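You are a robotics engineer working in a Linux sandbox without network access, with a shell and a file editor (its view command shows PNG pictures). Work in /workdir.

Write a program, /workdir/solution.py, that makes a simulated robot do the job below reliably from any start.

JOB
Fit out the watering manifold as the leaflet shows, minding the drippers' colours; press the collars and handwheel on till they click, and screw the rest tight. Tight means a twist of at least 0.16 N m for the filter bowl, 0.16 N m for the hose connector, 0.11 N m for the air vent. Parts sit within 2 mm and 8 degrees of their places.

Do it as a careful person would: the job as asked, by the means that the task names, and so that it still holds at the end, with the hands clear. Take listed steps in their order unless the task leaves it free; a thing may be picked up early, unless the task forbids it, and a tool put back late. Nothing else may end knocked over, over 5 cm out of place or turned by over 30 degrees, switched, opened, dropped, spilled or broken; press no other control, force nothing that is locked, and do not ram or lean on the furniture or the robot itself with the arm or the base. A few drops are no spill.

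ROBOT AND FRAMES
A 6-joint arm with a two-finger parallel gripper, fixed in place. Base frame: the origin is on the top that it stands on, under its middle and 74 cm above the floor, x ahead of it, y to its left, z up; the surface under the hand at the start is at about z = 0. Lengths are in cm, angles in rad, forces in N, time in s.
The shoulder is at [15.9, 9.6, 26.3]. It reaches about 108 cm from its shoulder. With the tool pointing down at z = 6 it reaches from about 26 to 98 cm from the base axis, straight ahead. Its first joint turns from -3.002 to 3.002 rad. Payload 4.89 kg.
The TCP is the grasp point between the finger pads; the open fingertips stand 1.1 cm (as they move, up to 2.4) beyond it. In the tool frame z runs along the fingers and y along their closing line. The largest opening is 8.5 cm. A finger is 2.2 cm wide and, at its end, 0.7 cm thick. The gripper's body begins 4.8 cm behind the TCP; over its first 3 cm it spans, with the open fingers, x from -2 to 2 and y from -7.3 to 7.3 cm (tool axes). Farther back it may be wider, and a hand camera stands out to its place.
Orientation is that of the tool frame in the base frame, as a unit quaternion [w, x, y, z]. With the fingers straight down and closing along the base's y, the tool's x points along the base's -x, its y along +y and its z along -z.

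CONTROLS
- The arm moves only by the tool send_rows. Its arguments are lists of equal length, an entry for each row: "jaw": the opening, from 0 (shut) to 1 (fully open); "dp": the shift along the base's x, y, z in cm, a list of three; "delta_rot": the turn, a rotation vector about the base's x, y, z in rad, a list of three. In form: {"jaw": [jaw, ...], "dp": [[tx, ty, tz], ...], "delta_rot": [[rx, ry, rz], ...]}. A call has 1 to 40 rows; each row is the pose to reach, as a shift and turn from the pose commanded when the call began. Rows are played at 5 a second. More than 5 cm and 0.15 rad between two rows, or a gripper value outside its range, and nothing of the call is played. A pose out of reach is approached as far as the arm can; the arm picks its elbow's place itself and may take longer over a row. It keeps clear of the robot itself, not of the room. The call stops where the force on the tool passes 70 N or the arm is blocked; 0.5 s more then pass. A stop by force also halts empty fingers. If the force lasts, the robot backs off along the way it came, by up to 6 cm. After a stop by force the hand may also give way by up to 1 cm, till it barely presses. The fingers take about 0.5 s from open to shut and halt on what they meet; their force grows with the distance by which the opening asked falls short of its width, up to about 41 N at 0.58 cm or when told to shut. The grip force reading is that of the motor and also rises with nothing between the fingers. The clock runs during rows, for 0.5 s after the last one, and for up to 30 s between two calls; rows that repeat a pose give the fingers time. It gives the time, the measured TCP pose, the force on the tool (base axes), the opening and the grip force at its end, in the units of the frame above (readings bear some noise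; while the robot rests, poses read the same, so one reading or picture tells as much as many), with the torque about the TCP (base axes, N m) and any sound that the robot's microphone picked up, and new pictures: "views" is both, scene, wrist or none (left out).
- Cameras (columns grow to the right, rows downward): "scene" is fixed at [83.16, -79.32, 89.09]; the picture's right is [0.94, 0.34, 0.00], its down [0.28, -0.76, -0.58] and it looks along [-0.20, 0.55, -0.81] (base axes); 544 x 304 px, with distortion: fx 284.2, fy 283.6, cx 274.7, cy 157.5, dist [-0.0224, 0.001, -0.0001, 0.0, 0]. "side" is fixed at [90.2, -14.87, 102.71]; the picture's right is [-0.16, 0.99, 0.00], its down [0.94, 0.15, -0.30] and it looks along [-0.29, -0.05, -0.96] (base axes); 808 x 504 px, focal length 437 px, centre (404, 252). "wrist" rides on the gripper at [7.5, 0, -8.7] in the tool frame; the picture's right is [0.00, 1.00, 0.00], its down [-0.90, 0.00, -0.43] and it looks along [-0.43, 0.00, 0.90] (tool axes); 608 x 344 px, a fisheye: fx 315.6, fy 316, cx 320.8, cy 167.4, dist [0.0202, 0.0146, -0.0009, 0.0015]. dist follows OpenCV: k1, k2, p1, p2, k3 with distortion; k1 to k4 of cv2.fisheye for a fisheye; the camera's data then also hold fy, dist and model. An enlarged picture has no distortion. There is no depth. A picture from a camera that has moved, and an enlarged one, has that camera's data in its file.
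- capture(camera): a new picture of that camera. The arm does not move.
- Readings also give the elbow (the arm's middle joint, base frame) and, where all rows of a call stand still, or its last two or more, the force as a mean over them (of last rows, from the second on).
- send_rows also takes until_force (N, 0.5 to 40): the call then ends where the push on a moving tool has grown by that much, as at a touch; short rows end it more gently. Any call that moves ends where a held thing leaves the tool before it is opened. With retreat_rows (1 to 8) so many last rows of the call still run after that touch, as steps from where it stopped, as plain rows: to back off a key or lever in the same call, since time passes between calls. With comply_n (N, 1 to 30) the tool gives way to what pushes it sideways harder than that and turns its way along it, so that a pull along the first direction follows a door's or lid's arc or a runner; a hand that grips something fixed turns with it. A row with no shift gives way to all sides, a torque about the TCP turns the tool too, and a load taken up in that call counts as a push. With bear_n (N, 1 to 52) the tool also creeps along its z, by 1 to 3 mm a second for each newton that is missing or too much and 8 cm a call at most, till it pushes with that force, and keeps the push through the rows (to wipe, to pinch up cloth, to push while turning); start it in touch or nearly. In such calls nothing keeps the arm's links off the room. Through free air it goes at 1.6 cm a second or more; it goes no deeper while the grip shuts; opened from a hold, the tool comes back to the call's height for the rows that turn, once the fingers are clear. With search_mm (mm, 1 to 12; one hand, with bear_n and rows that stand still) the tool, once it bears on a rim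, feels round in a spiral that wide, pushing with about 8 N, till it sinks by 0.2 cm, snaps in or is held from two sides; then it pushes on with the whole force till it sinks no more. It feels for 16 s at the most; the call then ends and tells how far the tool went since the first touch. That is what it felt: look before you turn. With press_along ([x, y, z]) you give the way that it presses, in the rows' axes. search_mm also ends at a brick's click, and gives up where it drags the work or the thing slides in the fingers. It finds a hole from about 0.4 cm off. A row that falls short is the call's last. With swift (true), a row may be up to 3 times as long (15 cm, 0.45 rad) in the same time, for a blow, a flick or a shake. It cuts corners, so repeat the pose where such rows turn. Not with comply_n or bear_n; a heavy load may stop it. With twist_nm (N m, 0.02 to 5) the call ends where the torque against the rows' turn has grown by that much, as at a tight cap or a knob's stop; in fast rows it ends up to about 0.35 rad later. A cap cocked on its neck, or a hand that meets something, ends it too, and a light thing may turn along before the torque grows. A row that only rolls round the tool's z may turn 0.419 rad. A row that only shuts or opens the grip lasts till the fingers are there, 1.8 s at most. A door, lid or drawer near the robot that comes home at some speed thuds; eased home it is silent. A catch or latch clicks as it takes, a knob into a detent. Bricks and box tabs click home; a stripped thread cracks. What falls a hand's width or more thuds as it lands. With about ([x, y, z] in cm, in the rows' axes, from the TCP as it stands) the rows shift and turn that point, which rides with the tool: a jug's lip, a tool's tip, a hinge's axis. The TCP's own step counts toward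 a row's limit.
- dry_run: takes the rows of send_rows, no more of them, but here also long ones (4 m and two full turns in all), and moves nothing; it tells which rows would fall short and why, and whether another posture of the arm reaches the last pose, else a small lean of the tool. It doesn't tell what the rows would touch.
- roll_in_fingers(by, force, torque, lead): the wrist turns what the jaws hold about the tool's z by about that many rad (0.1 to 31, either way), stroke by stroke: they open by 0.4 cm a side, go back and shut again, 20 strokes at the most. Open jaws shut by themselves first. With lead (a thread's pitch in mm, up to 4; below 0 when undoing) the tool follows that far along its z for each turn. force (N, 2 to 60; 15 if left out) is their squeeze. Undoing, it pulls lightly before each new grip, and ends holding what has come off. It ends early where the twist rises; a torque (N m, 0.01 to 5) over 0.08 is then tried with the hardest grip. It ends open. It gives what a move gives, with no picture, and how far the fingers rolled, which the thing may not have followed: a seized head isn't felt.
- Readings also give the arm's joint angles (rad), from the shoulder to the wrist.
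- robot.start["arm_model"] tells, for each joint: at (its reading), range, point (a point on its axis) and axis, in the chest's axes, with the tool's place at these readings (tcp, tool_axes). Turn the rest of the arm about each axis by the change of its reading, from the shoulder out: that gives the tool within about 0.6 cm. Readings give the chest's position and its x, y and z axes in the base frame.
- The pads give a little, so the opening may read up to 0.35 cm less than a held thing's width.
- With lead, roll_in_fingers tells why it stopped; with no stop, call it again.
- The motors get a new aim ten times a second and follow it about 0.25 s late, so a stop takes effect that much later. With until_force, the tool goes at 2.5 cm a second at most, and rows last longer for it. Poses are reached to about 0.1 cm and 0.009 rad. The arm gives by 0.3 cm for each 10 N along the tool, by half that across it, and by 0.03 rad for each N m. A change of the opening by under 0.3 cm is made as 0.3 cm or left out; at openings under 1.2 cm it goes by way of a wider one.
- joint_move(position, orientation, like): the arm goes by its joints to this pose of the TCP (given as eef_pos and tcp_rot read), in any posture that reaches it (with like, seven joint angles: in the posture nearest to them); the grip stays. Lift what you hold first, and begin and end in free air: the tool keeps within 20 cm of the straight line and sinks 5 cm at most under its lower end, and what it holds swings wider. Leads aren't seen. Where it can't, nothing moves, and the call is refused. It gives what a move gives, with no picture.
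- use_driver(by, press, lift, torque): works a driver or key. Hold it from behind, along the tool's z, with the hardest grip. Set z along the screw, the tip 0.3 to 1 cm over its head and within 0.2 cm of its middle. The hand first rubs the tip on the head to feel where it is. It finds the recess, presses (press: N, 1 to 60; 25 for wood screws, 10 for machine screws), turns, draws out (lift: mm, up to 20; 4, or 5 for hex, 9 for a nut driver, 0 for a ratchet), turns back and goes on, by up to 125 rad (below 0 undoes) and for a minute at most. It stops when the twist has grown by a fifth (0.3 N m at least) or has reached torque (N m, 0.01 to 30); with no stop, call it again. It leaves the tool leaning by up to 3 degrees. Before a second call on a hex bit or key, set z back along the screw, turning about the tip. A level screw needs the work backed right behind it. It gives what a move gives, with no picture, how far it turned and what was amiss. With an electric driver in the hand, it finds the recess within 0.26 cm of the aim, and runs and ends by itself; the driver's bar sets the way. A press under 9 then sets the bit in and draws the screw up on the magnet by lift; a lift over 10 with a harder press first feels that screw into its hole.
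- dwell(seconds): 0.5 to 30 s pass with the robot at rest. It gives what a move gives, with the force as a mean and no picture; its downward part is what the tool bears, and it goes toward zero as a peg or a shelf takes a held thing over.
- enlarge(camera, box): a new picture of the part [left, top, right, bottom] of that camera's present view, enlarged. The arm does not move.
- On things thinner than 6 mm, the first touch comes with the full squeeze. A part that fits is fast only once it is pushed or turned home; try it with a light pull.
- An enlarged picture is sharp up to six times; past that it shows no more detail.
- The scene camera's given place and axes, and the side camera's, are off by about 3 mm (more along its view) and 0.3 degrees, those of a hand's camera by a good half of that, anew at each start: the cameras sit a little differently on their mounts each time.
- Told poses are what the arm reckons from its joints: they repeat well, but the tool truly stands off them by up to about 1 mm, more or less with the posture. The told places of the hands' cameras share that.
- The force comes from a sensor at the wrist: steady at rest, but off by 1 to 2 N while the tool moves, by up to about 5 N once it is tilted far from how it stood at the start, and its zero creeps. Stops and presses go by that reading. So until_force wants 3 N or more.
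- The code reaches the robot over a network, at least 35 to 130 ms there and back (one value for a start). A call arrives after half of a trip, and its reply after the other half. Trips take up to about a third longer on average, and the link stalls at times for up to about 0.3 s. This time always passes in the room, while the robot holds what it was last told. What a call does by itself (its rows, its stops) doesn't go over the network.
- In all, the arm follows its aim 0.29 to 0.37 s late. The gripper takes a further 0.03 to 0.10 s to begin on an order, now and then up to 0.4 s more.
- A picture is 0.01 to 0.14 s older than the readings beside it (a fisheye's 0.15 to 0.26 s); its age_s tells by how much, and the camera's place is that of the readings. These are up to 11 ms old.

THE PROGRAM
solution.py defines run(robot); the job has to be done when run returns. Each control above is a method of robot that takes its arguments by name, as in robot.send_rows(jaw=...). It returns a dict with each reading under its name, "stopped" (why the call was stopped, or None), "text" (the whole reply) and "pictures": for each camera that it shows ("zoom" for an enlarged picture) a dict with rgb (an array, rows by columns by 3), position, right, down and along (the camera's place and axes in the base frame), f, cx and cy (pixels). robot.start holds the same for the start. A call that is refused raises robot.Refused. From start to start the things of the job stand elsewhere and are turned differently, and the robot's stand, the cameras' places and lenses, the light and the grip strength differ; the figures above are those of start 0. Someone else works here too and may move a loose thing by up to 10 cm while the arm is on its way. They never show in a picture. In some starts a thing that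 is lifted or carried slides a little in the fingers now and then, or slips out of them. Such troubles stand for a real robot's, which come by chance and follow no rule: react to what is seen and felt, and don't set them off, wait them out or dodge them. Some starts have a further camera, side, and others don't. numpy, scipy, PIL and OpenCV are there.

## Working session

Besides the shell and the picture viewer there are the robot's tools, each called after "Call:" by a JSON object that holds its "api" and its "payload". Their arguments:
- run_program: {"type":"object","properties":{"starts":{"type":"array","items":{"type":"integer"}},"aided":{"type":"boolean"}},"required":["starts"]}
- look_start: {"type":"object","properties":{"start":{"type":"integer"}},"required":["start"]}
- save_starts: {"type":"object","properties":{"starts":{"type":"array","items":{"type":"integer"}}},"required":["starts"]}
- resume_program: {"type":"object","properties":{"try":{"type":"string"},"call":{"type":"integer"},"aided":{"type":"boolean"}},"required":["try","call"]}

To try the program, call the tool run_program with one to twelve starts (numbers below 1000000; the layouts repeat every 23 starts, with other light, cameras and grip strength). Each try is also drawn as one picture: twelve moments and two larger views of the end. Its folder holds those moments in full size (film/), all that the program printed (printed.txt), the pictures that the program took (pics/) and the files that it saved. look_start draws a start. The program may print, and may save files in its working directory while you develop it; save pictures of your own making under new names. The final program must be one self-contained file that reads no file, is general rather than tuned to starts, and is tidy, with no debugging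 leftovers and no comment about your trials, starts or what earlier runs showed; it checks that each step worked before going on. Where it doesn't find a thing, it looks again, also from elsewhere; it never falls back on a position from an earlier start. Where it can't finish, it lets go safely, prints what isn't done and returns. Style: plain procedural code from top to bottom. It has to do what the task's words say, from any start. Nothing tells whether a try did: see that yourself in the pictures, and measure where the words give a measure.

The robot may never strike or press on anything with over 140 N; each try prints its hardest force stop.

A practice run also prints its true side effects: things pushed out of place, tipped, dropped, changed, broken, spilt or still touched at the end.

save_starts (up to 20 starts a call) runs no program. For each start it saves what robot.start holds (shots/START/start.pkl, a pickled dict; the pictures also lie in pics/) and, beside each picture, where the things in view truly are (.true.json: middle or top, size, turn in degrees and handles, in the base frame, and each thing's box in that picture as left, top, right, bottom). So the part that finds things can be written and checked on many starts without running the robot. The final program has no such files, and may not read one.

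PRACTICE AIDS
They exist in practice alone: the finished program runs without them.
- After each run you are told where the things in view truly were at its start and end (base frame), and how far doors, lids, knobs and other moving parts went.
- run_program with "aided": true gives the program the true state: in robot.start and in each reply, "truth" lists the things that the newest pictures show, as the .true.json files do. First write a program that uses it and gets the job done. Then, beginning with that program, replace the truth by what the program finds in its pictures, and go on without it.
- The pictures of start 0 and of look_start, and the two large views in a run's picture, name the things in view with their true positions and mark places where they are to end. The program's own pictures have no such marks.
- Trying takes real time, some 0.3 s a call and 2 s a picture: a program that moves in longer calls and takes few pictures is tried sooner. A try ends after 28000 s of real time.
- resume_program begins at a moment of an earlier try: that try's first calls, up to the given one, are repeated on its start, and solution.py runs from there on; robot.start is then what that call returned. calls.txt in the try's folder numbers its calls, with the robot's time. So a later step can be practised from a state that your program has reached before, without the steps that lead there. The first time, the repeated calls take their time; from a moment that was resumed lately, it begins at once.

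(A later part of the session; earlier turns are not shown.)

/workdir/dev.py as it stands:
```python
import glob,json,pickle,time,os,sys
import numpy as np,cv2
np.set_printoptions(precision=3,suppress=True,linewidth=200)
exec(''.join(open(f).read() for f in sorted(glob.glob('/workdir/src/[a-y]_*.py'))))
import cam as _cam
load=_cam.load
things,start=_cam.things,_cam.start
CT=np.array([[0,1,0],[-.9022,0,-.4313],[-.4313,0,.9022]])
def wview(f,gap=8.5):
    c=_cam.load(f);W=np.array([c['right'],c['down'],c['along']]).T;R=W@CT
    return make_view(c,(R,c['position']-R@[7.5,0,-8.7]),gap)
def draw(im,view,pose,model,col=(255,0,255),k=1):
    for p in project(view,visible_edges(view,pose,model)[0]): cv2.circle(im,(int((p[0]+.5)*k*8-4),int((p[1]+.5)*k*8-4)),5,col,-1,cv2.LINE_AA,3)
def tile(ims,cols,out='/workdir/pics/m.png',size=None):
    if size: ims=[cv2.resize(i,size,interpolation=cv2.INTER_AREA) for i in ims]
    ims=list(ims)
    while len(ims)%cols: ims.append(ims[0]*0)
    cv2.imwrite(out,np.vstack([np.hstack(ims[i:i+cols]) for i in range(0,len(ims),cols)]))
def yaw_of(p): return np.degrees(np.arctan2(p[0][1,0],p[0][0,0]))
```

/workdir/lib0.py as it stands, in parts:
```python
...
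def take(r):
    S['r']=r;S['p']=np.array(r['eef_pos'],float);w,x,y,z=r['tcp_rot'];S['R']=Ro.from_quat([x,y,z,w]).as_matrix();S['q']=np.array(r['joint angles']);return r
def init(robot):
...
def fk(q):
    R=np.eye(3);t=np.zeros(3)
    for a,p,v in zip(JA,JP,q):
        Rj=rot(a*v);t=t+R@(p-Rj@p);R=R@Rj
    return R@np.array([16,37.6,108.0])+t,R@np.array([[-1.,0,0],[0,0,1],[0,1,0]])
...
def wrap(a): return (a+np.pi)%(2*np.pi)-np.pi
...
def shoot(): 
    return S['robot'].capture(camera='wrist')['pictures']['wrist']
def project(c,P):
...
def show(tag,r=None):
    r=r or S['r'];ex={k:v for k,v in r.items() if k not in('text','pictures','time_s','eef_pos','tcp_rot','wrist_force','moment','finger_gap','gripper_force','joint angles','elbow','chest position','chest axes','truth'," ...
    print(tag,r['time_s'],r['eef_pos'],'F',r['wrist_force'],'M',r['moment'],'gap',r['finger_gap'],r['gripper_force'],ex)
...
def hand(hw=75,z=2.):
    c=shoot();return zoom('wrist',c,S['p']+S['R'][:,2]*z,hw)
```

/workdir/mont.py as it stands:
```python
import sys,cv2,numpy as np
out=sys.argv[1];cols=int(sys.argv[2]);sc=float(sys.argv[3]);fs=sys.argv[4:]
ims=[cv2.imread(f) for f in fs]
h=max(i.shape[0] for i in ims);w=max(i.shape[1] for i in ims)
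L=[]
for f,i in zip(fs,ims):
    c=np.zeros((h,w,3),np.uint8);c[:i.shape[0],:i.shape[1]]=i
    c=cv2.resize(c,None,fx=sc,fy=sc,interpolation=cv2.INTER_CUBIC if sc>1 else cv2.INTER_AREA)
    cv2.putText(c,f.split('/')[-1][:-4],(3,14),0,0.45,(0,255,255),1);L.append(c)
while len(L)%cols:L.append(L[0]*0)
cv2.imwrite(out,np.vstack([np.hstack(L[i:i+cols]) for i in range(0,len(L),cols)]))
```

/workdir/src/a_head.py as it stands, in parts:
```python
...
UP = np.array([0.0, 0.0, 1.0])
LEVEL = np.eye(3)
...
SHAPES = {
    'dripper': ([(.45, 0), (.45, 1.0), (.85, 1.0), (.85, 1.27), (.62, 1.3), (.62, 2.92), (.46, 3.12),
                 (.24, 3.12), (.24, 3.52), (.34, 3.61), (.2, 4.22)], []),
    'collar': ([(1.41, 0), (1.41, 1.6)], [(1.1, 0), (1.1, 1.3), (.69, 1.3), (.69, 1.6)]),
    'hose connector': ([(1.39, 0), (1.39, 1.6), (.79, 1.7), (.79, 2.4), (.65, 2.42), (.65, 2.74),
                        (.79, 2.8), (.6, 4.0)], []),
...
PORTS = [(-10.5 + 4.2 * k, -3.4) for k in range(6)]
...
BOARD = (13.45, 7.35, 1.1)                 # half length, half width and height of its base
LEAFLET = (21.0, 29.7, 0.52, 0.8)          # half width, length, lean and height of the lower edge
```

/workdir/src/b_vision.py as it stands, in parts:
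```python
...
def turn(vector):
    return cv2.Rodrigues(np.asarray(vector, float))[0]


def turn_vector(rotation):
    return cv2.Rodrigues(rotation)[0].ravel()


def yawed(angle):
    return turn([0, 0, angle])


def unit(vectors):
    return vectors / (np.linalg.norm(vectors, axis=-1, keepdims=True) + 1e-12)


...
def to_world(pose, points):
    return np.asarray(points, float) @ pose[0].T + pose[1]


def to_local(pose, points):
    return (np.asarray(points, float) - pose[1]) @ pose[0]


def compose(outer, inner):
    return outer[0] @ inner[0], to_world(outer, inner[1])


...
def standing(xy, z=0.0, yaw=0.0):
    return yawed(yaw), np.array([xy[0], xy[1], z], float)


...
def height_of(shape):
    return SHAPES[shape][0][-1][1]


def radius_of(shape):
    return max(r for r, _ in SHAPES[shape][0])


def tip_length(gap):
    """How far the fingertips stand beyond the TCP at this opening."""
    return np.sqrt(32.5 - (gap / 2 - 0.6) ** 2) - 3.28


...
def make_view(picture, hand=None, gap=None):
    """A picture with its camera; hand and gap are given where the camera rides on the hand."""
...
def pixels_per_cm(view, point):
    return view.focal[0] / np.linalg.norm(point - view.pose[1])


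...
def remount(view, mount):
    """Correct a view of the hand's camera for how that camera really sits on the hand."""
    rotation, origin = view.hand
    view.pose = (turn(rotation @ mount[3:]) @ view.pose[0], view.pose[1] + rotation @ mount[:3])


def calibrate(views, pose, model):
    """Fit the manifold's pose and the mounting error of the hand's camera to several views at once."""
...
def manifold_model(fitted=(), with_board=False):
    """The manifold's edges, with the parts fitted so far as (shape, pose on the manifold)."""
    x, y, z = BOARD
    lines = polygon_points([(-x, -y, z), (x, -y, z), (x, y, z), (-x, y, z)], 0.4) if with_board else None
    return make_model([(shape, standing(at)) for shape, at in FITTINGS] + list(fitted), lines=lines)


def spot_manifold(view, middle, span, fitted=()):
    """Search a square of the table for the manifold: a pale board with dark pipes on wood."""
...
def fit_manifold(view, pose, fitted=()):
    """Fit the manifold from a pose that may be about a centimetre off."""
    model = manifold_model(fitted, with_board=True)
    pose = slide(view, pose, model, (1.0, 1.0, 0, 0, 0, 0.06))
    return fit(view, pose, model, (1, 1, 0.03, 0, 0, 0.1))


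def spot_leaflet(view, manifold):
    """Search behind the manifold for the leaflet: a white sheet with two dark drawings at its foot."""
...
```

```bash
cd /workdir && cat >> src/a_head.py <<'E'
RACK = (0.6, 1.6, 3.4)                     # height of a dripper's foot and of the top, radius around a hole

DRIPPER_COLOURS = ['blue', 'yellow', 'red', 'red', 'blue', 'yellow']       # from MINT to OLIVE

# ---------------------------------------------------------------------------------------------
# The robot, with all joints at zero

JOINT_POINTS = np.array([[6, 0, 26.3], [6, 13.8, 26.3], [6, .7, 68.8], [6, .7, 108], [6, 13.4, 108], [16, 23.4, 108]])
JOINT_AXES = np.array([[0, 0, 1], [0, 1, 0], [0, 1, 0], [0, -1, 0], [-1, 0, 0], [0, 1, 0]], float)
JOINT_LIMITS = np.array([[-2.9, -1.6, 0.4, -1.11, -2.9, -2.95], [2.9, 1.9, 2.74, 4.7, 2.9, 2.95]])
TOOL_AT_ZERO = (np.array([[-1, 0, 0], [0, 0, 1], [0, 1, 0]], float), np.array([16, 37.6, 108]))
CAMERA_AT = np.array([7.5, 0, -8.7])
FULL_OPENING = 8.5


class Setback(Exception):
    """A step did not go as intended; the text says what was seen or felt."""
E
cat > src/d_arm.py <<'E'


# ---------------------------------------------------------------------------------------------
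# The arm's kinematics and the room that it needs

def turns(axis, angles):
    cross, angles = np.cross(LEVEL, axis), np.asarray(angles, float)[..., None, None]
    return LEVEL + np.sin(angles) * cross + (1 - np.cos(angles)) * cross @ cross


def spun(rotations, vectors):
    return (rotations @ np.asarray(vectors, float)[..., None])[..., 0]


def hand_rotations(headings, tilts):
    """The hand pointing down with its camera looking along the heading, then tilted that way."""
    return turns(UP, headings) @ turns([0, -1, 0], tilts) @ np.diag([-1.0, 1, -1])


def heading_grid(tilts, count=24):
    """All pairs of these tilts and of evenly spread headings."""
    return (a.ravel() for a in np.meshgrid(np.linspace(-np.pi, np.pi, count, endpoint=False), tilts))


def link_poses(joints):
    """How each link has moved from its place at zero, and last the hand's pose."""
    rotation, origin, poses = LEVEL, np.zeros(3), []
    for k, (axis, point) in enumerate(zip(JOINT_AXES, JOINT_POINTS)):
        step = turns(axis, joints[..., k])
        origin = origin + spun(rotation, point - step @ point)
        rotation = rotation @ step
        poses.append((rotation, origin))
    return poses + [(rotation @ TOOL_AT_ZERO[0], origin + rotation @ TOOL_AT_ZERO[1])]


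def joints_for(rotations, points, wrist):
    """Joint angles for poses of the hand, NaN where out of reach. wrist is 1, or -1 for the flipped
    posture that reaches closer to the base."""
    centre = points - 24.2 * rotations[..., 2] - JOINT_POINTS[0]
    with np.errstate(invalid='ignore', divide='ignore'):
        base = np.arctan2(centre[..., 1], centre[..., 0]) - np.arcsin(13.4 / np.hypot(centre[..., 0], centre[..., 1]))
        centre, rotations = spun(turns(UP, -base), centre), turns(UP, -base) @ rotations
        swing = wrist * np.arccos(rotations[..., 1, 2])
        pitch = np.arctan2(-rotations[..., 0, 2], -rotations[..., 2, 2]) + np.pi * (wrist < 0)
        out, high = centre[..., 0] - 10 * np.cos(pitch), centre[..., 2] + 10 * np.sin(pitch)
        elbow = np.arccos((out ** 2 + high ** 2 - 42.5 ** 2 - 39.2 ** 2) / (2 * 42.5 * 39.2))
        shoulder = np.arctan2(out, high) - np.arctan2(39.2 * np.sin(elbow), 42.5 + 39.2 * np.cos(elbow))
        rest = turns([1, 0, 0], swing) @ turns([0, -1, 0], pitch) @ rotations @ TOOL_AT_ZERO[0].T
        joints = np.stack([wrap(base), shoulder, elbow, shoulder + elbow - pitch, swing,
                           np.arctan2(rest[..., 0, 2], rest[..., 0, 0])], -1)
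    within = ((joints > JOINT_LIMITS[0]) & (joints < JOINT_LIMITS[1])).all(-1, keepdims=True)
    return np.where(within, joints, np.nan)


def beads(start, end, radius, count):
    """A row of balls, each as x, y, z and radius."""
    return np.c_[np.linspace(start, end, count), np.full(count, radius)]


def hand_balls(gap):
    """Balls that enclose the fingers, the gripper's body and the camera, in the tool frame."""
    inner, tip = gap / 2, tip_length(gap)
    finger = [beads((-1.1, inner + y, tip - z), (1.1, inner + y, tip - z), 0, 3)
              for y, z in ((0, 0), (.7, 0), (.75, 2), (0, 3.8))]
    finger += [beads((0, inner + .65, tip - 1.6), (0, inner + .9, tip - 3.4), .75, 2),
               beads((-.7, inner + 2.1, tip - 5), (.7, inner + 2.1, tip - 5), 1.3, 2),
               beads((0, 4.6 + gap / 9, -8.2), (0, 2, -7), 2.3, 2)]
    finger = np.vstack(finger)
    return np.vstack([finger, finger * [1, -1, 1, 1], beads((0, 0, -11), (0, 0, -19), 4.6, 3),
                      beads((-4.3, -1, -10.5), (-4.3, 1, -10.5), 2.3, 2), beads((7.9, 0, -10.4), (5, 0, -12), 3, 2)])


def part_balls(shape, pose):
    height, radius = height_of(shape), radius_of(shape)
    ends = to_world(pose, [(0, 0, min(radius, height) / 2), (0, 0, height - min(radius, height) / 2)])
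    return beads(*ends, 1.12 * radius, 3)


def block(pose, low, high, radius=0.0):
    """An obstacle: a box in this frame, widened in x and y by a radius."""
    low, high = np.array(low, float), np.array(high, float)
    return pose[0], to_world(pose, (low + high) / 2), (high - low) / 2, radius


def pillar(pose, radius, height):
    return block(pose, (0, 0, 0), (0, 0, height), radius)


def distances(points, blocks):
    """How far each point is from the nearest of these obstacles."""
    nearest = np.full(points.shape[:-1], np.inf)
    for rotation, middle, half, radius in blocks:
        out = np.abs((points - middle) @ rotation) - half
        side = np.linalg.norm(np.maximum(out[..., :2], 0), axis=-1) + np.minimum(out[..., :2].max(-1), 0) - radius
        nearest = np.minimum(nearest, np.where((side > 0) & (out[..., 2] > 0), np.hypot(side, out[..., 2]),
                                               np.maximum(side, out[..., 2])))
    return nearest


def large_obstacles(job):
    """The robot's own stand and the leaflet, each with some room to spare."""
    base = standing((0, 0))
    blocks = [block(base, (-12, -21.5, 7), (15.5, 13.5, 11.2), 0.5), pillar(standing((0, -2)), 11.5, 8),
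              pillar(standing((6, 0)), 8.5, 34), pillar(standing((-8.5, -16.7)), 3.5, 120)]
    if job.leaflet is not None:
        sheet = compose(job.leaflet, (turn([-LEAFLET[2], 0, 0]), LEAFLET[3] * UP))
        blocks.append(block(sheet, (-LEAFLET[0], 0, -1), (LEAFLET[0], 18, LEAFLET[1] + 0.5), 0.8))
    return blocks


def obstacles(job, but=None):
    """Everything that is known to stand on the table, but for one loose part."""
    blocks = large_obstacles(job) + [pillar(standing(xy), RACK[2], RACK[1]) for xy in job.rack]
    solids = [(part.shape, part.pose) for part in job.loose if part is not but]
    blocks += [pillar(pose, radius_of(shape), height_of(shape)) for shape, pose in solids]
    if job.manifold is not None:
        blocks.append(block(job.manifold, (-BOARD[0], -BOARD[1], 0), BOARD))
        for low, high in (((-11.8, -3.4), (11.8, -3.4)), ((-11.8, 4), (11.8, 4)), ((10.5, -3.4), (10.5, 4))):
            blocks.append(block(job.manifold, low + (0,), high + (3.4,), 1.3))
        for shape, pose in manifold_model(job.fitted).solids:
            profile = SHAPES[shape][0]
            steps = [(r, z) for k, (r, z) in enumerate(profile) if all(r > s + 0.3 for s, _ in profile[k + 2:])]
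            blocks += [pillar(compose(job.manifold, pose), r, z) for r, z in steps[::-1][:3] + [max(profile)]]
    return blocks


def clearance(joints, balls, blocks):
    """The least distance from the arm and the hand's balls to the obstacles and to the upper arm."""
    links = link_poses(joints)

    def placed(link, group):
        return group[:, :3] @ np.swapaxes(links[link][0], -1, -2) + links[link][1][..., None, :]
    wrist = [(2, beads((6, .7, 84), (6, .7, 104), 5, 4)), (3, beads((6, -1.3, 108), (6, 12.7, 108), 5, 4)),
             (4, beads((5, 13.4, 108), (17, 13.4, 108), 5, 3)), (4, beads((16, 11.4, 108), (16, 11.4, 108), 5, 1))]
    groups = [(6, balls)] + wrist
    points = np.concatenate([placed(*group) for group in groups], -2)
    radii = np.concatenate([group[:, 3] for _, group in groups])
    room = np.minimum(distances(points, blocks), points[..., 2]) - radii
    upper = np.vstack([beads((6, 13.8, 26.3), (6, 13.8, 68.8), 6.2, 9), beads((6, 4, 26.3), (6, 15.8, 26.3), 7, 3)])
    apart = np.linalg.norm(points[..., None, :] - placed(1, upper)[..., None, :, :], axis=-1) - upper[:, 3]
    inner = np.arange(len(radii)) < len(balls)
    return np.minimum(room.min(-1), (apart.min(-1) - radii)[..., inner].min(-1))


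def carried_balls(job):
    balls = hand_balls(job.gap)
    return balls if job.held is None else np.vstack([balls, part_balls(job.held.shape, job.held.pose)])


def ranked(job, rotations, stops, costs, balls, blocks, margin, wrists=(1, -1)):
    """The best of many ways to hold the hand: each is a rotation and a few points that it must reach.
    Gives the index of each and its joint angles at the first point."""
    options = []
    for wrist in wrists:
        joints = joints_for(np.repeat(rotations[:, None], stops.shape[1], 1), stops, wrist)
        index = np.flatnonzero(np.isfinite(joints).all((1, 2)) & np.isfinite(costs))
        room = clearance(joints[index], balls, blocks).min(1)
        first = joints[index, 0]
        total = (costs[index] + 0.12 * np.abs(first - job.joints).sum(1) + 2.5 * (wrist * job.joints[4] < 0)
                 + 1.5 * np.maximum(margin + 0.8 - room, 0))
        options += [(c, k, q) for c, k, q, r in zip(total, index, first, room) if r > margin]
    return [option[1:] for option in sorted(options, key=lambda option: option[0])]


def between(start, end, step=0.06):
    return np.linspace(start, end, 2 + int(np.abs(end - start).max() / step))


def rise(joints, height):
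    """The joint angles along a straight lift of the hand."""
    rotation, point = link_poses(joints)[-1]
    lifts = np.linspace(0, height, 1 + int(np.ceil(height / 1.5)))
    path = joints_for(np.tile(rotation, (len(lifts), 1, 1)), point + lifts[:, None] * UP, np.sign(joints[4]))
    path[0] = joints
    return path


def stations(joints, heights, radii):
    """Joint angles with the hand upright above the table, with the base turned about as in joints."""
    found = []
    for swivel in (0, -0.4, 0.4, -0.9, 0.9):
        for height in heights:
            for radius in radii:
                point = JOINT_POINTS[0] * [1, 1, 0] + yawed(joints[0] + swivel) @ [radius, 13.4, height]
                station = joints_for(hand_rotations(joints[0] + swivel + np.pi / 2, 0), point, np.sign(joints[4]))
                found.append(np.r_[station[:5], joints[5]])
    return [station for station in found if np.isfinite(station).all()]


def route(start, goal, balls, blocks):
    """A free path of joint angles: up, across and down again, by way of a station if need be."""
    def ends(joints):
        least = min(clearance(joints, balls, blocks) - 0.15, 1.0)
        paths = [rise(joints, height) for height in (0, 2, 4, 7, 10, 14, 19, 25)]
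        paths = [path for path in paths if np.isfinite(path).all()]
        rooms = [clearance(path, balls, blocks) for path in paths]
        return [(path, room[-1]) for path, room in zip(paths, rooms) if room.min() > least]

    def free(a, b, margin):
        return clearance(between(a, b, 0.03), balls, blocks).min() > margin
    ups, downs = ends(start), ends(goal)
    for margin in (2.0, 0.6):
        tops, feet = ([path for path, room in paths if room > margin] for paths in (ups, downs))
        for up, down in sorted(((a, b) for a in tops for b in feet), key=lambda p: len(p[0]) + len(p[1])):
            if free(up[-1], down[-1], margin):
                return np.vstack([up, between(up[-1], down[-1]), down[::-1]])
        for via in [s for q in (start, goal, (start + goal) / 2) for s in stations(q, (22, 36), (32, 48))]:
            up = next((path for path in tops if free(path[-1], via, margin)), None)
            down = up is not None and next((path for path in feet if free(via, path[-1], margin)), False)
            if down is not False:
                return np.vstack([up, between(up[-1], via), between(via, down[-1]), down[::-1]])
    return None


# ---------------------------------------------------------------------------------------------
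# Moving

def note(job, reply):
    """Keep the readings of a reply."""
    quaternion = unit(np.array(reply['tcp_rot'], float))
    cross = np.cross(LEVEL, quaternion[1:])
    job.hand = (LEVEL + 2 * quaternion[0] * cross + 2 * cross @ cross, np.array(reply['eef_pos'], float))
    job.joints = np.delete(reply['joint angles'], 2)
    job.gap = reply['finger_gap']
    job.force = np.array(reply.get('mean force') or reply['wrist_force'], float)
    return reply


def send(job, shifts, rotations=None, **options):
    """Play rows of shifts and turns from the present pose, with the opening last asked."""
    rotations = np.zeros((len(shifts), 3)) if rotations is None else rotations
    return note(job, job.robot.send_rows(jaw=[job.opening / FULL_OPENING] * len(shifts),
                                         dp=np.asarray(shifts, float).tolist(),
                                         delta_rot=np.asarray(rotations, float).tolist(), **options))


def shift(job, by, step=2.0, rest=1, **options):
    """Move the hand in a straight line, by at most step in each row, and rest there for some rows."""
    count = max(1, int(np.ceil(np.linalg.norm(by) / step)))
    return send(job, np.minimum(np.arange(1, count + rest + 1) / count, 1)[:, None] * by, **options)


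def set_opening(job, opening):
    job.opening = min(opening, FULL_OPENING)
    return shift(job, np.zeros(3), rest=2)


def settle(job, pose, tolerance=0.03):
    """Bring the hand to a pose that is close by, and correct it until it is there."""
    for _ in range(5):
        by, rotation = pose[1] - job.hand[1], turn_vector(pose[0] @ job.hand[0].T)
        if np.linalg.norm(by) < tolerance and np.linalg.norm(rotation) < 0.2 * tolerance:
            return
        count = int(max(np.linalg.norm(by) / 2, np.linalg.norm(rotation) / 0.1)) + 1
        shares = np.minimum(np.arange(1, count + 2) / count, 1)[:, None]
        if send(job, shares * by, shares * rotation)['stopped']:
            break
    if np.linalg.norm(pose[1] - job.hand[1]) > tolerance + 0.2:
        raise Setback('the hand does not get to its place')


def rows_along(path):
    """The hand's poses along a path of joint angles, as far apart as a row may be."""
    rotations, points = link_poses(np.vstack([between(a, b, 0.008) for a, b in zip(path, path[1:])]))[-1]
    cosines = (np.einsum('nij,nij->n', rotations[1:], rotations[:-1]) - 1) / 2
    lengths = np.maximum(np.linalg.norm(np.diff(points, axis=0), axis=1) / 3.6, np.arccos(np.minimum(cosines, 1)) / 0.125)
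    covered = np.r_[0, np.cumsum(lengths)]
    marks = np.linspace(0, covered[-1], 2 + int(covered[-1]))[1:]
    return [(rotations[k], points[k]) for k in np.searchsorted(covered, marks - 1e-9)]


def in_reach(job, poses):
    """Whether the robot itself finds that it can pass through these poses."""
    poses = [poses[k] for k in np.unique(np.linspace(0, len(poses) - 1, 40).round().astype(int))]
    try:
        reply = job.robot.dry_run(jaw=[job.opening / FULL_OPENING] * len(poses),
                                  dp=[(point - job.hand[1]).tolist() for _, point in poses],
                                  delta_rot=[turn_vector(rotation @ job.hand[0].T).tolist() for rotation, _ in poses])
    except job.robot.Refused:
        return False
    return 'fall short' not in reply['text']


def check_hold(job):
    if job.held is not None and job.gap < 0.5 * job.held.width:
        part, job.held = job.held, None
        job.lost.append((part.kind, job.hand[1].copy()))
        raise Setback(f'the {part.kind} has left the fingers')


def follow(job, poses):
    poses = poses + poses[-1:]
    while poses:
        rotations = np.array([turn_vector(rotation @ job.hand[0].T) for rotation, _ in poses[:40]])
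        count = np.argmax(np.r_[np.linalg.norm(rotations, axis=1) > 2.8, True])
        reply = send(job, [point - job.hand[1] for _, point in poses[:count]], rotations[:count])
        check_hold(job)
        if reply['stopped'] or np.linalg.norm(job.hand[1] - poses[count - 1][1]) > 1.2:
            raise Setback(f"the arm has stopped on its way: {reply['stopped']}")
        poses = poses[count:]


def travel(job, goal, onward=()):
    """Go to these joint angles along a free path, if there is one and if the poses that are to follow
    are in reach too. Tells whether the arm went."""
    if goal[4] * job.joints[4] < 0:
        flip_wrist(job)
    path = route(job.joints, goal, carried_balls(job), obstacles(job))
    if path is None or not in_reach(job, rows_along(path) + list(onward)):
        return False
    follow(job, rows_along(path))
    return True


def flip_wrist(job):
    """Change between the two postures of the wrist, high above the table."""
    balls, blocks, wrist = carried_balls(job), obstacles(job), np.sign(job.joints[4])
    for start in stations(job.joints * [1, 1, 1, 1, 1, 0], (25, 22), (30, 36)):
        rotation, point = link_poses(start)[-1]
        end = np.r_[joints_for(hand_rotations(start[0] + np.pi / 2, 0), point, -wrist)[:5], 0]
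        shares = np.linspace(0, 1, 41)[:, None]
        path = start + shares * (end - start) - 0.25 * np.sin(np.pi * shares) * [0, 1, 0, 0, 0, 0]
        if not np.isfinite(end).all() or clearance(path, balls, blocks).min() < 2 or not travel(job, start):
            continue
        for joints in path[[12, 20, 28, 40]]:
            rotation, point = link_poses(joints)[-1]
            half = turn_vector(rotation) / 2
            quaternion = np.r_[np.cos(np.linalg.norm(half)), np.sin(np.linalg.norm(half)) * unit(half)]
            note(job, job.robot.joint_move(position=point.tolist(), orientation=quaternion.tolist(),
                                           like=np.insert(joints, 2, 0).tolist()))
            check_hold(job)
        if job.joints[4] * wrist < 0:
            return
    raise Setback('the wrist cannot change its posture')


def go_best(job, rotations, stops, costs, balls, blocks, margin, wrists=(1, -1)):
    """Travel to the first point of the best way that proves feasible, and give its index."""
    for index, joints in ranked(job, rotations, stops, costs, balls, blocks, margin, wrists)[:10]:
        if travel(job, joints, [(rotations[index], point) for point in stops[index, 1:]]):
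            return index
    raise Setback('there is no free way for the hand')


# ---------------------------------------------------------------------------------------------
# Looking

def look(job):
    """A new view of the hand's camera."""
    reply = note(job, job.robot.capture(camera='wrist'))
    view = make_view(reply['pictures']['wrist'], job.hand, job.gap)
    remount(view, job.mount)
    return view


def look_closely(job, view, point, radius):
    """An enlarged view of what lies within a radius of this point."""
    half = np.clip(radius * pixels_per_cm(view, point), 50, 165)
    middle = np.clip(project(view, point), half, np.array(view.size) - half)
    reply = job.robot.enlarge(camera='wrist', box=np.r_[middle - half, middle + half].astype(int).tolist())
    close = make_view(reply['pictures']['zoom'], job.hand, job.gap)
    remount(close, job.mount)
    return close


def look_at(job, point, distance, heading=None, wrists=(1, -1)):
    """Take the camera to where it sees this point from that far, along the heading if it can."""
    headings, tilts = heading_grid((0, 0.25, -0.25, 0.5, -0.5))
    rotations = hand_rotations(headings, tilts)
    eyes = point - distance * rotations @ unit(np.array([-0.36, 0, 1]))
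    costs = 2.5 * np.abs(tilts) + (0 if heading is None else 1.5 * np.abs(wrap(headings - heading)))
    sight = np.linspace(eyes, np.tile(point, (len(eyes), 1)), 20)[:-2]
    costs += 5 * (distances(sight, large_obstacles(job)).min(0) < 0.5)
    go_best(job, rotations, (eyes - rotations @ CAMERA_AT)[:, None], costs, carried_balls(job), obstacles(job), 2, wrists)
    return look(job)
E
cat > src/e_job.py <<'E'


# ---------------------------------------------------------------------------------------------
# Getting to know the table

def yaw_of(pose):
    return np.arctan2(pose[0][1, 0], pose[0][0, 0])


def fixed_views(job):
    return [make_view(job.robot.capture(camera=name)['pictures'][name])
            for name in ('scene', 'side') if name in job.robot.start['pictures']]


def find_manifold(job):
    """Find the manifold and the leaflet behind it, from the fixed cameras and then from above."""
    views = [make_view(picture) for name, picture in job.robot.start['pictures'].items() if name != 'wrist']
    found = [spot_manifold(view, (45, 0), 60) + (view,) for view in views]
    pose, quality, view = max(found, key=lambda f: f[1])
    guesses = [pose[1]] * (quality > 0.3) + [(60 * np.cos(a), 60 * np.sin(a), 0) for a in (0, -0.6, 0.6, -1.2, 1.2)]
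    for k, guess in enumerate(guesses):
        heading = yaw_of(pose) + np.pi / 2 if k == 0 and quality > 0.3 else np.arctan2(guess[1], guess[0])
        view = look_at(job, guess + 6 * yawed(heading)[:, 0], 50, heading, wrists=(1,))
        seen, fitness = spot_manifold(view, guess, 30)
        if fitness > 0.35:
            job.manifold = seen
            job.leaflet, fitness = spot_leaflet(view, seen)
            print('found', seen[1], yaw_of(seen), job.leaflet[1], fitness)
            return
    raise Setback('the manifold is nowhere to be seen')


def calibrate_camera(job):
    """Measure the manifold from all sides, which also tells how the camera sits on the hand."""
    views, yaw = [], yaw_of(job.manifold)
    for x, side in ((-4, 0.1), (-3, 1.1), (3, 2.0), (4, 3.0)):
        views.append(look_at(job, to_world(job.manifold, (x, 0, 4)), 24, yaw + side))
    job.manifold, change = calibrate(views, fit_manifold(views[1], job.manifold)[0], manifold_model())
    job.mount = job.mount + change
    print('calibrated', job.manifold[1], yaw_of(job.manifold), job.mount)


def survey(job):
    for x, y in ((26, -6), (26, 8), (-28, -4), (-32, 12)):
        look_at(job, to_world(job.manifold, (x, y, 0)), 42)


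def run(robot):
    job = Record(robot=robot, opening=FULL_OPENING, mount=np.zeros(6), manifold=None, leaflet=None, rack=[], loose=[],
                 fitted=[], lost=[], held=None)
    note(job, robot.start)
    find_manifold(job)
    calibrate_camera(job)
    survey(job)
E
cat > t5.py <<'E'
from dev import *
import lib0
q=np.array([.3,.2,1.9,1.0,1.2,.5]);print(link_poses(q)[-1],lib0.fk(q))
for q in (q,np.array([-0.1,0.2,1.87,-1.07,-1.57,1.84])):
    R,p=link_poses(q)[-1];print(joints_for(R,p,np.sign(q[4])))
job=Record(manifold=standing((35,9),0,-.8),leaflet=None,rack=[],loose=[],fitted=[('dripper',standing(PORTS[0],3.58)),('collar',standing(PORTS[0],3.58))],held=None,gap=8.5)
for b in obstacles(job)[8:]: print(to_local(job.manifold,b[1]),b[2],b[3])
t=time.time();print(clearance(np.tile(q,(100,1)),hand_balls(8.5),obstacles(job))[0],time.time()-t)
E
python3 t5.py
```

```text
(array([[-0.364,  0.237, -0.901],
       [ 0.355,  0.929,  0.101],
       [ 0.861, -0.283, -0.423]]), array([24.971, 29.074, 29.02 ])) (array([24.971, 29.074, 29.02 ]), array([[-0.364,  0.237, -0.901],
       [ 0.355,  0.929,  0.101],
       [ 0.861, -0.283, -0.423]]))
[0.3 0.2 1.9 1.  1.2 0.5]
[-0.1   0.2   1.87 -1.07 -1.57  1.84]
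[-10.5   -3.4    2.29] [0.   0.   2.29] 0.94
[-10.5   -3.4    2.21] [0.   0.   2.21] 1.04
[-10.5   -3.4    2.21] [0.   0.   2.21] 1.04
[-6.3  -3.4   2.29] [0.   0.   2.29] 0.94
[-6.3  -3.4   2.21] [0.   0.   2.21] 1.04
[-6.3  -3.4   2.21] [0.   0.   2.21] 1.04
[-2.1  -3.4   2.29] [0.   0.   2.29] 0.94
[-2.1  -3.4   2.21] [0.   0.   2.21] 1.04
[-2.1  -3.4   2.21] [0.   0.   2.21] 1.04
[ 2.1  -3.4   2.29] [0.   0.   2.29] 0.94
[ 2.1  -3.4   2.21] [0.   0.   2.21] 1.04
[ 2.1  -3.4   2.21] [0.   0.   2.21] 1.04
[ 6.3  -3.4   2.29] [0.   0.   2.29] 0.94
[ 6.3  -3.4   2.21] [0.   0.   2.21] 1.04
[ 6.3  -3.4   2.21] [0.   0.   2.21] 1.04
[10.5  -3.4   2.29] [0.   0.   2.29] 0.94
[10.5  -3.4   2.21] [0.   0.   2.21] 1.04
[10.5  -3.4   2.21] [0.   0.   2.21] 1.04
[-10.5   4.    2.5] [0.  0.  2.5] 0.83
[-10.5    4.     1.85] [0.   0.   1.85] 0.9
[-10.5    4.     1.85] [0.   0.   1.85] 1.3
[-10.5    4.     1.85] [0.   0.   1.85] 1.3
[-4.6   4.    2.63] [0.   0.   2.63] 0.3
[-4.6   4.    2.58] [0.   0.   2.58] 0.4
[-4.6   4.    2.04] [0.   0.   2.04] 1.21
[-4.6   4.    1.99] [0.   0.   1.99] 1.29
[2.8   4.22  3.385] [0.    0.    3.385] 0.55
[2.8  4.22 3.3 ] [0.  0.  3.3] 0.7
[2.8   4.22  2.625] [0.    0.    2.625] 1.18
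[2.8   4.22  1.725] [0.    0.    1.725] 2.61
[10.5    4.01   2.425] [0.    0.    2.425] 0.53
[10.5   4.01  1.89] [0.   0.   1.89] 0.62
[10.5    4.01   1.875] [0.    0.    1.875] 1.0
[10.5    4.01   1.875] [0.    0.    1.875] 1.0
[-10.5   -3.4    5.69] [0.   0.   2.11] 0.2
[-10.5    -3.4     5.385] [0.    0.    1.805] 0.34
[-10.5    -3.4     4.215] [0.    0.    0.635] 0.85
[-10.5   -3.4    4.38] [0.  0.  0.8] 1.41
[-10.5   -3.4    3.58] [0. 0. 0.] 1.41
[-10.5   -3.4    4.38] [0.  0.  0.8] 1.41
17.199095425564124 0.023386478424072266
```

```bash
cd /workdir && python3 - <<'E'
s=open('src/d_arm.py').read()
old=s[s.index("            profile = SHAPES[shape][0]\n            steps"):s.index("    return blocks\n\n\ndef clearance")]
s=s.replace(old,"            blocks += [pillar(compose(job.manifold, pose), *step) for step in envelope(shape)]\n")
s=s.replace('''def distances(points''','''def envelope(shape):
    """A few cylinders, as radius and height, that together enclose a solid."""
    steps = []
    for r, z in SHAPES[shape][0][::-1]:
        if steps and r < steps[-1][0] + 0.22:
            steps[-1][0] = max(steps[-1][0], r)
        else:
            steps.append([r, z])
    return steps


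def distances(points''')
open('src/d_arm.py','w').write(s)
E
cat > mk.sh <<'E'
#!/bin/bash
cd /workdir; cat src/[a-y]_*.py "$@" > solution.py; python3 -c "import solution" && wc -l solution.py
E
chmod +x mk.sh; ./mk.sh; python3 -c "
from dev import *
for s in SHAPES: print(s,envelope(s))"
```

```text
940 solution.py
dripper [[0.62, 4.22], [0.85, 1.27]]
collar [[1.41, 1.6]]
hose connector [[0.79, 4.0], [1.39, 1.6]]
air vent [[0.4, 3.3], [1.0, 2.8], [1.24, 2.4]]
handwheel [[1.78, 2.5]]
filter seal [[1.88, 0.8]]
filter screen [[1.19, 5.0]]
filter bowl [[2.0, 7.75], [2.57, 7.3]]
port [[1.04, 4.58]]
inlet [[0.9, 5.0], [1.3, 3.7]]
valve [[0.4, 5.26], [1.29, 4.08]]
head [[0.7, 6.77], [1.18, 5.25], [2.0, 4.65], [2.61, 3.45]]
vent stub [[0.62, 4.85], [1.0, 3.75]]
```

Call:
{"api": "run_program", "payload": {"starts": [100,101,102,103]}}

```text
start 100: the program crashed; ended at 3 s after 3 calls; force stops 0; side effects: none; picture: runs/012_start100/film.png
truly, at the start (base frame, cm): watering manifold middle [34.0, 8.6, 3.4], turned -62.0 degrees; blue dripper middle [15.2, 35.1, 2.7], turned -34.0 degrees; yellow dripper middle [11.7, 37.4, 2.7], turned -34.0 degrees; red dripper middle [8.3, 39.7, 2.7], turned -34.0 degrees; red dripper middle [10.7, 43.4, 2.7], turned -34.0 degrees; blue dripper middle [17.7, 38.7, 2.7], turned -34.0 degrees; yellow dripper middle [14.2, 41.1, 2.7], turned -34.0 degrees; filter seal middle [45.9, -11.1, 0.4], turned -21.0 degrees; filter screen middle [59.0, 4.2, 2.5], turned -36.0 degrees; locking collar middle [-4.8, 25.5, 0.8], turned -74.0 degrees; locking collar middle [3.7, 21.1, 0.8], turned -35.0 degrees; locking collar middle [13.0, 15.5, 0.8], turned -6.0 degrees; locking collar middle [3.4, 35.0, 0.8],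 turned -31.0 degrees; locking collar middle [18.4, 22.2, 0.8], turned -53.0 degrees; locking collar middle [27.1, 31.5, 0.8], turned -45.0 degrees; filter bowl middle [62.8, 9.4, 3.9], turned -57.0 degrees
truly, at the end (base frame, cm): watering manifold middle [34.0, 8.6, 3.4], turned -62.0 degrees; blue dripper middle [15.2, 35.1, 2.7], turned -34.0 degrees; yellow dripper middle [11.7, 37.4, 2.7], turned -34.0 degrees; red dripper middle [8.3, 39.7, 2.7], turned -34.0 degrees; red dripper middle [10.7, 43.4, 2.7], turned -34.0 degrees; blue dripper middle [17.7, 38.7, 2.7], turned -34.0 degrees; yellow dripper middle [14.2, 41.1, 2.7], turned -34.0 degrees; filter seal middle [45.9, -11.1, 0.4], turned -21.0 degrees; filter screen middle [59.0, 4.2, 2.5], turned -36.0 degrees; locking collar middle [-4.8, 25.5, 0.8], turned -74.0 degrees; locking collar middle [3.7, 21.1, 0.8], turned -35.0 degrees; locking collar middle [13.0, 15.5, 0.8], turned -6.0 degrees; locking collar middle [3.4, 35.0, 0.8], turned -31.0 degrees; locking collar middle [18.4, 22.2, 0.8], turned -53.0 degrees; locking collar middle [27.1, 31.5, 0.8], turned -45.0 degrees; filter bowl middle [62.8, 9.4, 3.9], turned -57.0 degrees
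Traceback (most recent call last):
  File "solution.py", line 938, in run
    find_manifold(job)
    ~~~~~~~~~~~~~^^^^^
  File "solution.py", line 909, in find_manifold
    view = look_at(job, guess + 6 * yawed(heading)[:, 0], 50, heading, wrists=(1,))
  File "solution.py", line 886, in look_at
    return look(job)
  File "solution.py", line 861, in look
    reply = note(job, job.robot.capture(camera='wrist'))
  File "solution.py", line 731, in note
    quaternion = unit(np.array(reply['tcp_rot'], float))
                               ~~~~~^^^^^^^^^^^
KeyError: 'tcp_rot'

start 101: the program crashed; ended at 4 s after 3 calls; force stops 0; side effects: none; picture: runs/012_start101/film.png
truly, at the start (base frame, cm): watering manifold middle [69.2, -27.3, 3.4], turned -27.0 degrees; blue dripper middle [49.3, -0.3, 2.7], turned -65.0 degrees; yellow dripper middle [47.6, 3.5, 2.7], turned -65.0 degrees; red dripper middle [45.8, 7.3, 2.7], turned -65.0 degrees; red dripper middle [49.8, 9.1, 2.7], turned -65.0 degrees; blue dripper middle [53.3, 1.5, 2.7], turned -65.0 degrees; yellow dripper middle [51.6, 5.3, 2.7], turned -65.0 degrees; filter seal middle [75.9, -49.0, 0.4], turned -67.0 degrees; filter screen middle [84.0, -38.5, 2.5], turned -71.0 degrees; locking collar middle [32.4, -16.9, 0.8], turned -20.0 degrees; locking collar middle [38.2, -13.9, 0.8], turned -74.0 degrees; locking collar middle [46.1, -23.8, 0.8], turned -75.0 degrees; locking collar middle [37.8, -5.4, 0.8], turned -42.0 degrees; locking collar middle [59.0, -7.9, 0.8], turned -58.0 degrees; locking collar middle [46.2, -9.7, 0.8], turned -51.0 degrees; filter bowl middle [101.6, -34.7, 3.9], turned -64.0 degrees
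truly, at the end (base frame, cm): watering manifold middle [69.2, -27.3, 3.4], turned -27.0 degrees; blue dripper middle [49.3, -0.3, 2.7], turned -65.0 degrees; yellow dripper middle [47.6, 3.5, 2.7], turned -65.0 degrees; red dripper middle [45.8, 7.3, 2.7], turned -65.0 degrees; red dripper middle [49.8, 9.1, 2.7], turned -65.0 degrees; blue dripper middle [53.3, 1.5, 2.7], turned -65.0 degrees; yellow dripper middle [51.6, 5.3, 2.7], turned -65.0 degrees; filter seal middle [75.9, -49.0, 0.4], turned -67.0 degrees; filter screen middle [84.0, -38.5, 2.5], turned -71.0 degrees; locking collar middle [32.4, -16.9, 0.8], turned -20.0 degrees; locking collar middle [38.2, -13.9, 0.8], turned -74.0 degrees; locking collar middle [46.1, -23.8, 0.8], turned -75.0 degrees; locking collar middle [37.8, -5.4, 0.8], turned -42.0 degrees; locking collar middle [59.0, -7.9, 0.8], turned -58.0 degrees; locking collar middle [46.2, -9.7, 0.8], turned -51.0 degrees; filter bowl middle [101.6, -34.7, 3.9], turned -64.0 degrees
Traceback (most recent call last):
  File "solution.py", line 938, in run
    find_manifold(job)
    ~~~~~~~~~~~~~^^^^^
  File "solution.py", line 909, in find_manifold
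    view = look_at(job, guess + 6 * yawed(heading)[:, 0], 50, heading, wrists=(1,))
  File "solution.py", line 886, in look_at
    return look(job)
  File "solution.py", line 861, in look
    reply = note(job, job.robot.capture(camera='wrist'))
  File "solution.py", line 731, in note
    quaternion = unit(np.array(reply['tcp_rot'], float))
                               ~~~~~^^^^^^^^^^^
KeyError: 'tcp_rot'

start 102: the simulator could not run this start; take another

start 103: the program crashed; ended at 4 s after 3 calls; force stops 0; side effects: none; picture: runs/012_start103/film.png
truly, at the start (base frame, cm): watering manifold middle [39.0, 8.8, 3.4], turned -41.0 degrees; blue dripper middle [19.7, 32.3, 2.7], turned -43.0 degrees; yellow dripper middle [16.6, 35.2, 2.7], turned -43.0 degrees; red dripper middle [13.6, 38.1, 2.7], turned -43.0 degrees; red dripper middle [16.6, 41.3, 2.7], turned -43.0 degrees; blue dripper middle [22.7, 35.6, 2.7], turned -43.0 degrees; yellow dripper middle [19.6, 38.4, 2.7], turned -43.0 degrees; filter seal middle [32.2, -15.3, 0.4], turned -59.0 degrees; filter screen middle [58.0, 8.7, 2.5], turned -9.0 degrees; locking collar middle [0.7, 17.7, 0.8], turned -19.0 degrees; locking collar middle [4.5, 26.5, 0.8], turned -69.0 degrees; locking collar middle [19.1, 16.8, 0.8], turned -34.0 degrees; locking collar middle [5.0, 39.1, 0.8], turned -23.0 degrees; locking collar middle [7.2, 32.6, 0.8], turned -55.0 degrees; locking collar middle [27.8, 23.2, 0.8], turned -79.0 degrees; filter bowl middle [66.8, 2.6, 3.9], turned -37.0 degrees
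truly, at the end (base frame, cm): watering manifold middle [39.0, 8.8, 3.4], turned -41.0 degrees; blue dripper middle [19.7, 32.3, 2.7], turned -43.0 degrees; yellow dripper middle [16.6, 35.2, 2.7], turned -43.0 degrees; red dripper middle [13.6, 38.1, 2.7], turned -43.0 degrees; red dripper middle [16.6, 41.3, 2.7], turned -43.0 degrees; blue dripper middle [22.7, 35.6, 2.7], turned -43.0 degrees; yellow dripper middle [19.6, 38.4, 2.7], turned -43.0 degrees; filter seal middle [32.2, -15.3, 0.4], turned -59.0 degrees; filter screen middle [58.0, 8.7, 2.5], turned -9.0 degrees; locking collar middle [0.7, 17.7, 0.8], turned -19.0 degrees; locking collar middle [4.5, 26.5, 0.8], turned -69.0 degrees; locking collar middle [19.1, 16.8, 0.8], turned -34.0 degrees; locking collar middle [5.0, 39.1, 0.8], turned -23.0 degrees; locking collar middle [7.2, 32.6, 0.8], turned -55.0 degrees; locking collar middle [27.8, 23.2, 0.8], turned -79.0 degrees; filter bowl middle [66.8, 2.6, 3.9], turned -37.0 degrees
Traceback (most recent call last):
  File "solution.py", line 938, in run
    find_manifold(job)
    ~~~~~~~~~~~~~^^^^^
  File "solution.py", line 909, in find_manifold
    view = look_at(job, guess + 6 * yawed(heading)[:, 0], 50, heading, wrists=(1,))
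  File "solution.py", line 886, in look_at
    return look(job)
  File "solution.py", line 861, in look
    reply = note(job, job.robot.capture(camera='wrist'))
  File "solution.py", line 731, in note
    quaternion = unit(np.array(reply['tcp_rot'], float))
                               ~~~~~^^^^^^^^^^^
KeyError: 'tcp_rot'
```

```bash
cd /workdir && python3 - <<'E'
from dev import *
for s in (0,3,7,12):
    d=start(s);job=Record();note(job,d);c=d['pictures']['wrist']
    W=np.array([c['right'],c['down'],c['along']]).T
    print(to_local(job.hand,c['position']),(job.hand[0].T@W).T.ravel(),c['f'],c['fy'],c['cx'],c['cy'],c['dist'])
E
sed -i "s/    reply = note(job, job.robot.capture(camera='wrist'))/    reply = job.robot.capture(camera='wrist')/" src/d_arm.py; ./mk.sh
```

```text
[ 7.47   0.095 -8.77 ] [-0.001  1.     0.    -0.902 -0.    -0.431 -0.431 -0.001  0.902] 315.6 316.0 320.8 167.4 [ 0.02   0.015 -0.001  0.002]
[ 7.48   0.097 -8.77 ] [-0.     1.    -0.002 -0.902 -0.001 -0.431 -0.431  0.002  0.902] 315.6 316.0 320.8 167.4 [ 0.02   0.015 -0.001  0.002]
[ 7.48   0.067 -8.76 ] [-0.001  1.    -0.001 -0.903 -0.001 -0.43  -0.43   0.001  0.903] 315.6 316.0 320.8 167.4 [ 0.02   0.015 -0.001  0.002]
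[ 7.49  0.11 -8.77] [ 0.     1.    -0.    -0.902  0.    -0.431 -0.431  0.     0.902] 315.6 316.0 320.8 167.4 [ 0.02   0.015 -0.001  0.002]
940 solution.py
```

Call:
{"api": "run_program", "payload": {"starts": [100,101]}}

```text
start 100: the program ran to its end; ended at 28 s after 30 calls; force stops 0; side effects: none; picture: runs/013_start100/film.png
truly, at the start (base frame, cm): watering manifold middle [34.0, 8.6, 3.4], turned -62.0 degrees; blue dripper middle [15.2, 35.1, 2.7], turned -34.0 degrees; yellow dripper middle [11.7, 37.4, 2.7], turned -34.0 degrees; red dripper middle [8.3, 39.7, 2.7], turned -34.0 degrees; red dripper middle [10.7, 43.4, 2.7], turned -34.0 degrees; blue dripper middle [17.7, 38.7, 2.7], turned -34.0 degrees; yellow dripper middle [14.2, 41.1, 2.7], turned -34.0 degrees; filter seal middle [45.9, -11.1, 0.4], turned -21.0 degrees; filter screen middle [59.0, 4.2, 2.5], turned -36.0 degrees; locking collar middle [-4.8, 25.5, 0.8], turned -74.0 degrees; locking collar middle [3.7, 21.1, 0.8], turned -35.0 degrees; locking collar middle [13.0, 15.5, 0.8], turned -6.0 degrees; locking collar middle [3.4, 35.0, 0.8], turned -31.0 degrees; locking collar middle [18.4, 22.2, 0.8], turned -53.0 degrees; locking collar middle [27.1, 31.5, 0.8], turned -45.0 degrees; filter bowl middle [62.8, 9.4, 3.9], turned -57.0 degrees
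truly, at the end (base frame, cm): watering manifold middle [34.0, 8.6, 3.4], turned -62.0 degrees; blue dripper middle [15.2, 35.1, 2.7], turned -34.0 degrees; yellow dripper middle [11.7, 37.4, 2.7], turned -34.0 degrees; red dripper middle [8.3, 39.7, 2.7], turned -34.0 degrees; red dripper middle [10.7, 43.4, 2.7], turned -34.0 degrees; blue dripper middle [17.7, 38.7, 2.7], turned -34.0 degrees; yellow dripper middle [14.2, 41.1, 2.7], turned -34.0 degrees; filter seal middle [45.9, -11.1, 0.4], turned -21.0 degrees; filter screen middle [59.0, 4.2, 2.5], turned -36.0 degrees; locking collar middle [-4.8, 25.5, 0.8], turned -74.0 degrees; locking collar middle [3.7, 21.1, 0.8], turned -35.0 degrees; locking collar middle [13.0, 15.5, 0.8], turned -6.0 degrees; locking collar middle [3.4, 35.0, 0.8], turned -31.0 degrees; locking collar middle [18.4, 22.2, 0.8], turned -53.0 degrees; locking collar middle [27.1, 31.5, 0.8], turned -45.0 degrees; filter bowl middle [62.8, 9.4, 3.9], turned -57.0 degrees
found [33.89888608  8.78645529 -0.06036722] -1.0760809194054357 [38.56339775 27.55731914 -0.1632279 ] 0.9490987183092421
calibrated [33.9437569   8.6486433  -0.13029026] -1.0788411000895815 [ 5.36064382e-02 -1.05818468e-01 -2.86235353e-02  7.80896197e-05
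  1.96619790e-03  1.20568585e-03]

start 101: the program ran to its end; ended at 30 s after 27 calls; force stops 0; side effects: none; picture: runs/013_start101/film.png
truly, at the start (base frame, cm): watering manifold middle [69.2, -27.3, 3.4], turned -27.0 degrees; blue dripper middle [49.3, -0.3, 2.7], turned -65.0 degrees; yellow dripper middle [47.6, 3.5, 2.7], turned -65.0 degrees; red dripper middle [45.8, 7.3, 2.7], turned -65.0 degrees; red dripper middle [49.8, 9.1, 2.7], turned -65.0 degrees; blue dripper middle [53.3, 1.5, 2.7], turned -65.0 degrees; yellow dripper middle [51.6, 5.3, 2.7], turned -65.0 degrees; filter seal middle [75.9, -49.0, 0.4], turned -67.0 degrees; filter screen middle [84.0, -38.5, 2.5], turned -71.0 degrees; locking collar middle [32.4, -16.9, 0.8], turned -20.0 degrees; locking collar middle [38.2, -13.9, 0.8], turned -74.0 degrees; locking collar middle [46.1, -23.8, 0.8], turned -75.0 degrees; locking collar middle [37.8, -5.4, 0.8], turned -42.0 degrees; locking collar middle [59.0, -7.9, 0.8], turned -58.0 degrees; locking collar middle [46.2, -9.7, 0.8], turned -51.0 degrees; filter bowl middle [101.6, -34.7, 3.9], turned -64.0 degrees
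truly, at the end (base frame, cm): watering manifold middle [69.2, -27.3, 3.4], turned -27.0 degrees; blue dripper middle [49.3, -0.3, 2.7], turned -65.0 degrees; yellow dripper middle [47.6, 3.5, 2.7], turned -65.0 degrees; red dripper middle [45.8, 7.3, 2.7], turned -65.0 degrees; red dripper middle [49.8, 9.1, 2.7], turned -65.0 degrees; blue dripper middle [53.3, 1.5, 2.7], turned -65.0 degrees; yellow dripper middle [51.6, 5.3, 2.7], turned -65.0 degrees; filter seal middle [75.9, -49.0, 0.4], turned -67.0 degrees; filter screen middle [84.0, -38.5, 2.5], turned -71.0 degrees; locking collar middle [32.4, -16.9, 0.8], turned -20.0 degrees; locking collar middle [38.2, -13.9, 0.8], turned -74.0 degrees; locking collar middle [46.1, -23.8, 0.8], turned -75.0 degrees; locking collar middle [37.8, -5.4, 0.8], turned -42.0 degrees; locking collar middle [59.0, -7.9, 0.8], turned -58.0 degrees; locking collar middle [46.2, -9.7, 0.8], turned -51.0 degrees; filter bowl middle [101.6, -34.7, 3.9], turned -64.0 degrees
found [ 6.92785764e+01 -2.73677385e+01 -1.36091356e-02] -0.47577483941438053 [ 7.78845658e+01 -1.67739190e+01 -5.75551733e-02] 0.960690321516975
calibrated [ 6.91760062e+01 -2.73183772e+01 -4.02959077e-04] -0.47805194758545805 [-0.06195334  0.02782368  0.06549872 -0.00056667  0.00018795  0.00172094]
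```

```bash
cd /workdir && sed -i 's/CAMERA_AT = np.array(\[7.5, 0, -8.7\])/CAMERA_AT = np.array([7.48, 0.09, -8.77])/' src/a_head.py && sed -i 's/R@\[7.5,0,-8.7\]/R@CAMERA_AT/' dev.py && python3 mont.py pics/m.png 3 1 $(ls runs/013_start100/pics/*wrist.png | sed -n '2p;3p;7,10p') $(ls runs/013_start101/pics/*wrist.png | sed -n '2p;3p;7,10p')
```

```text
(no output)
```

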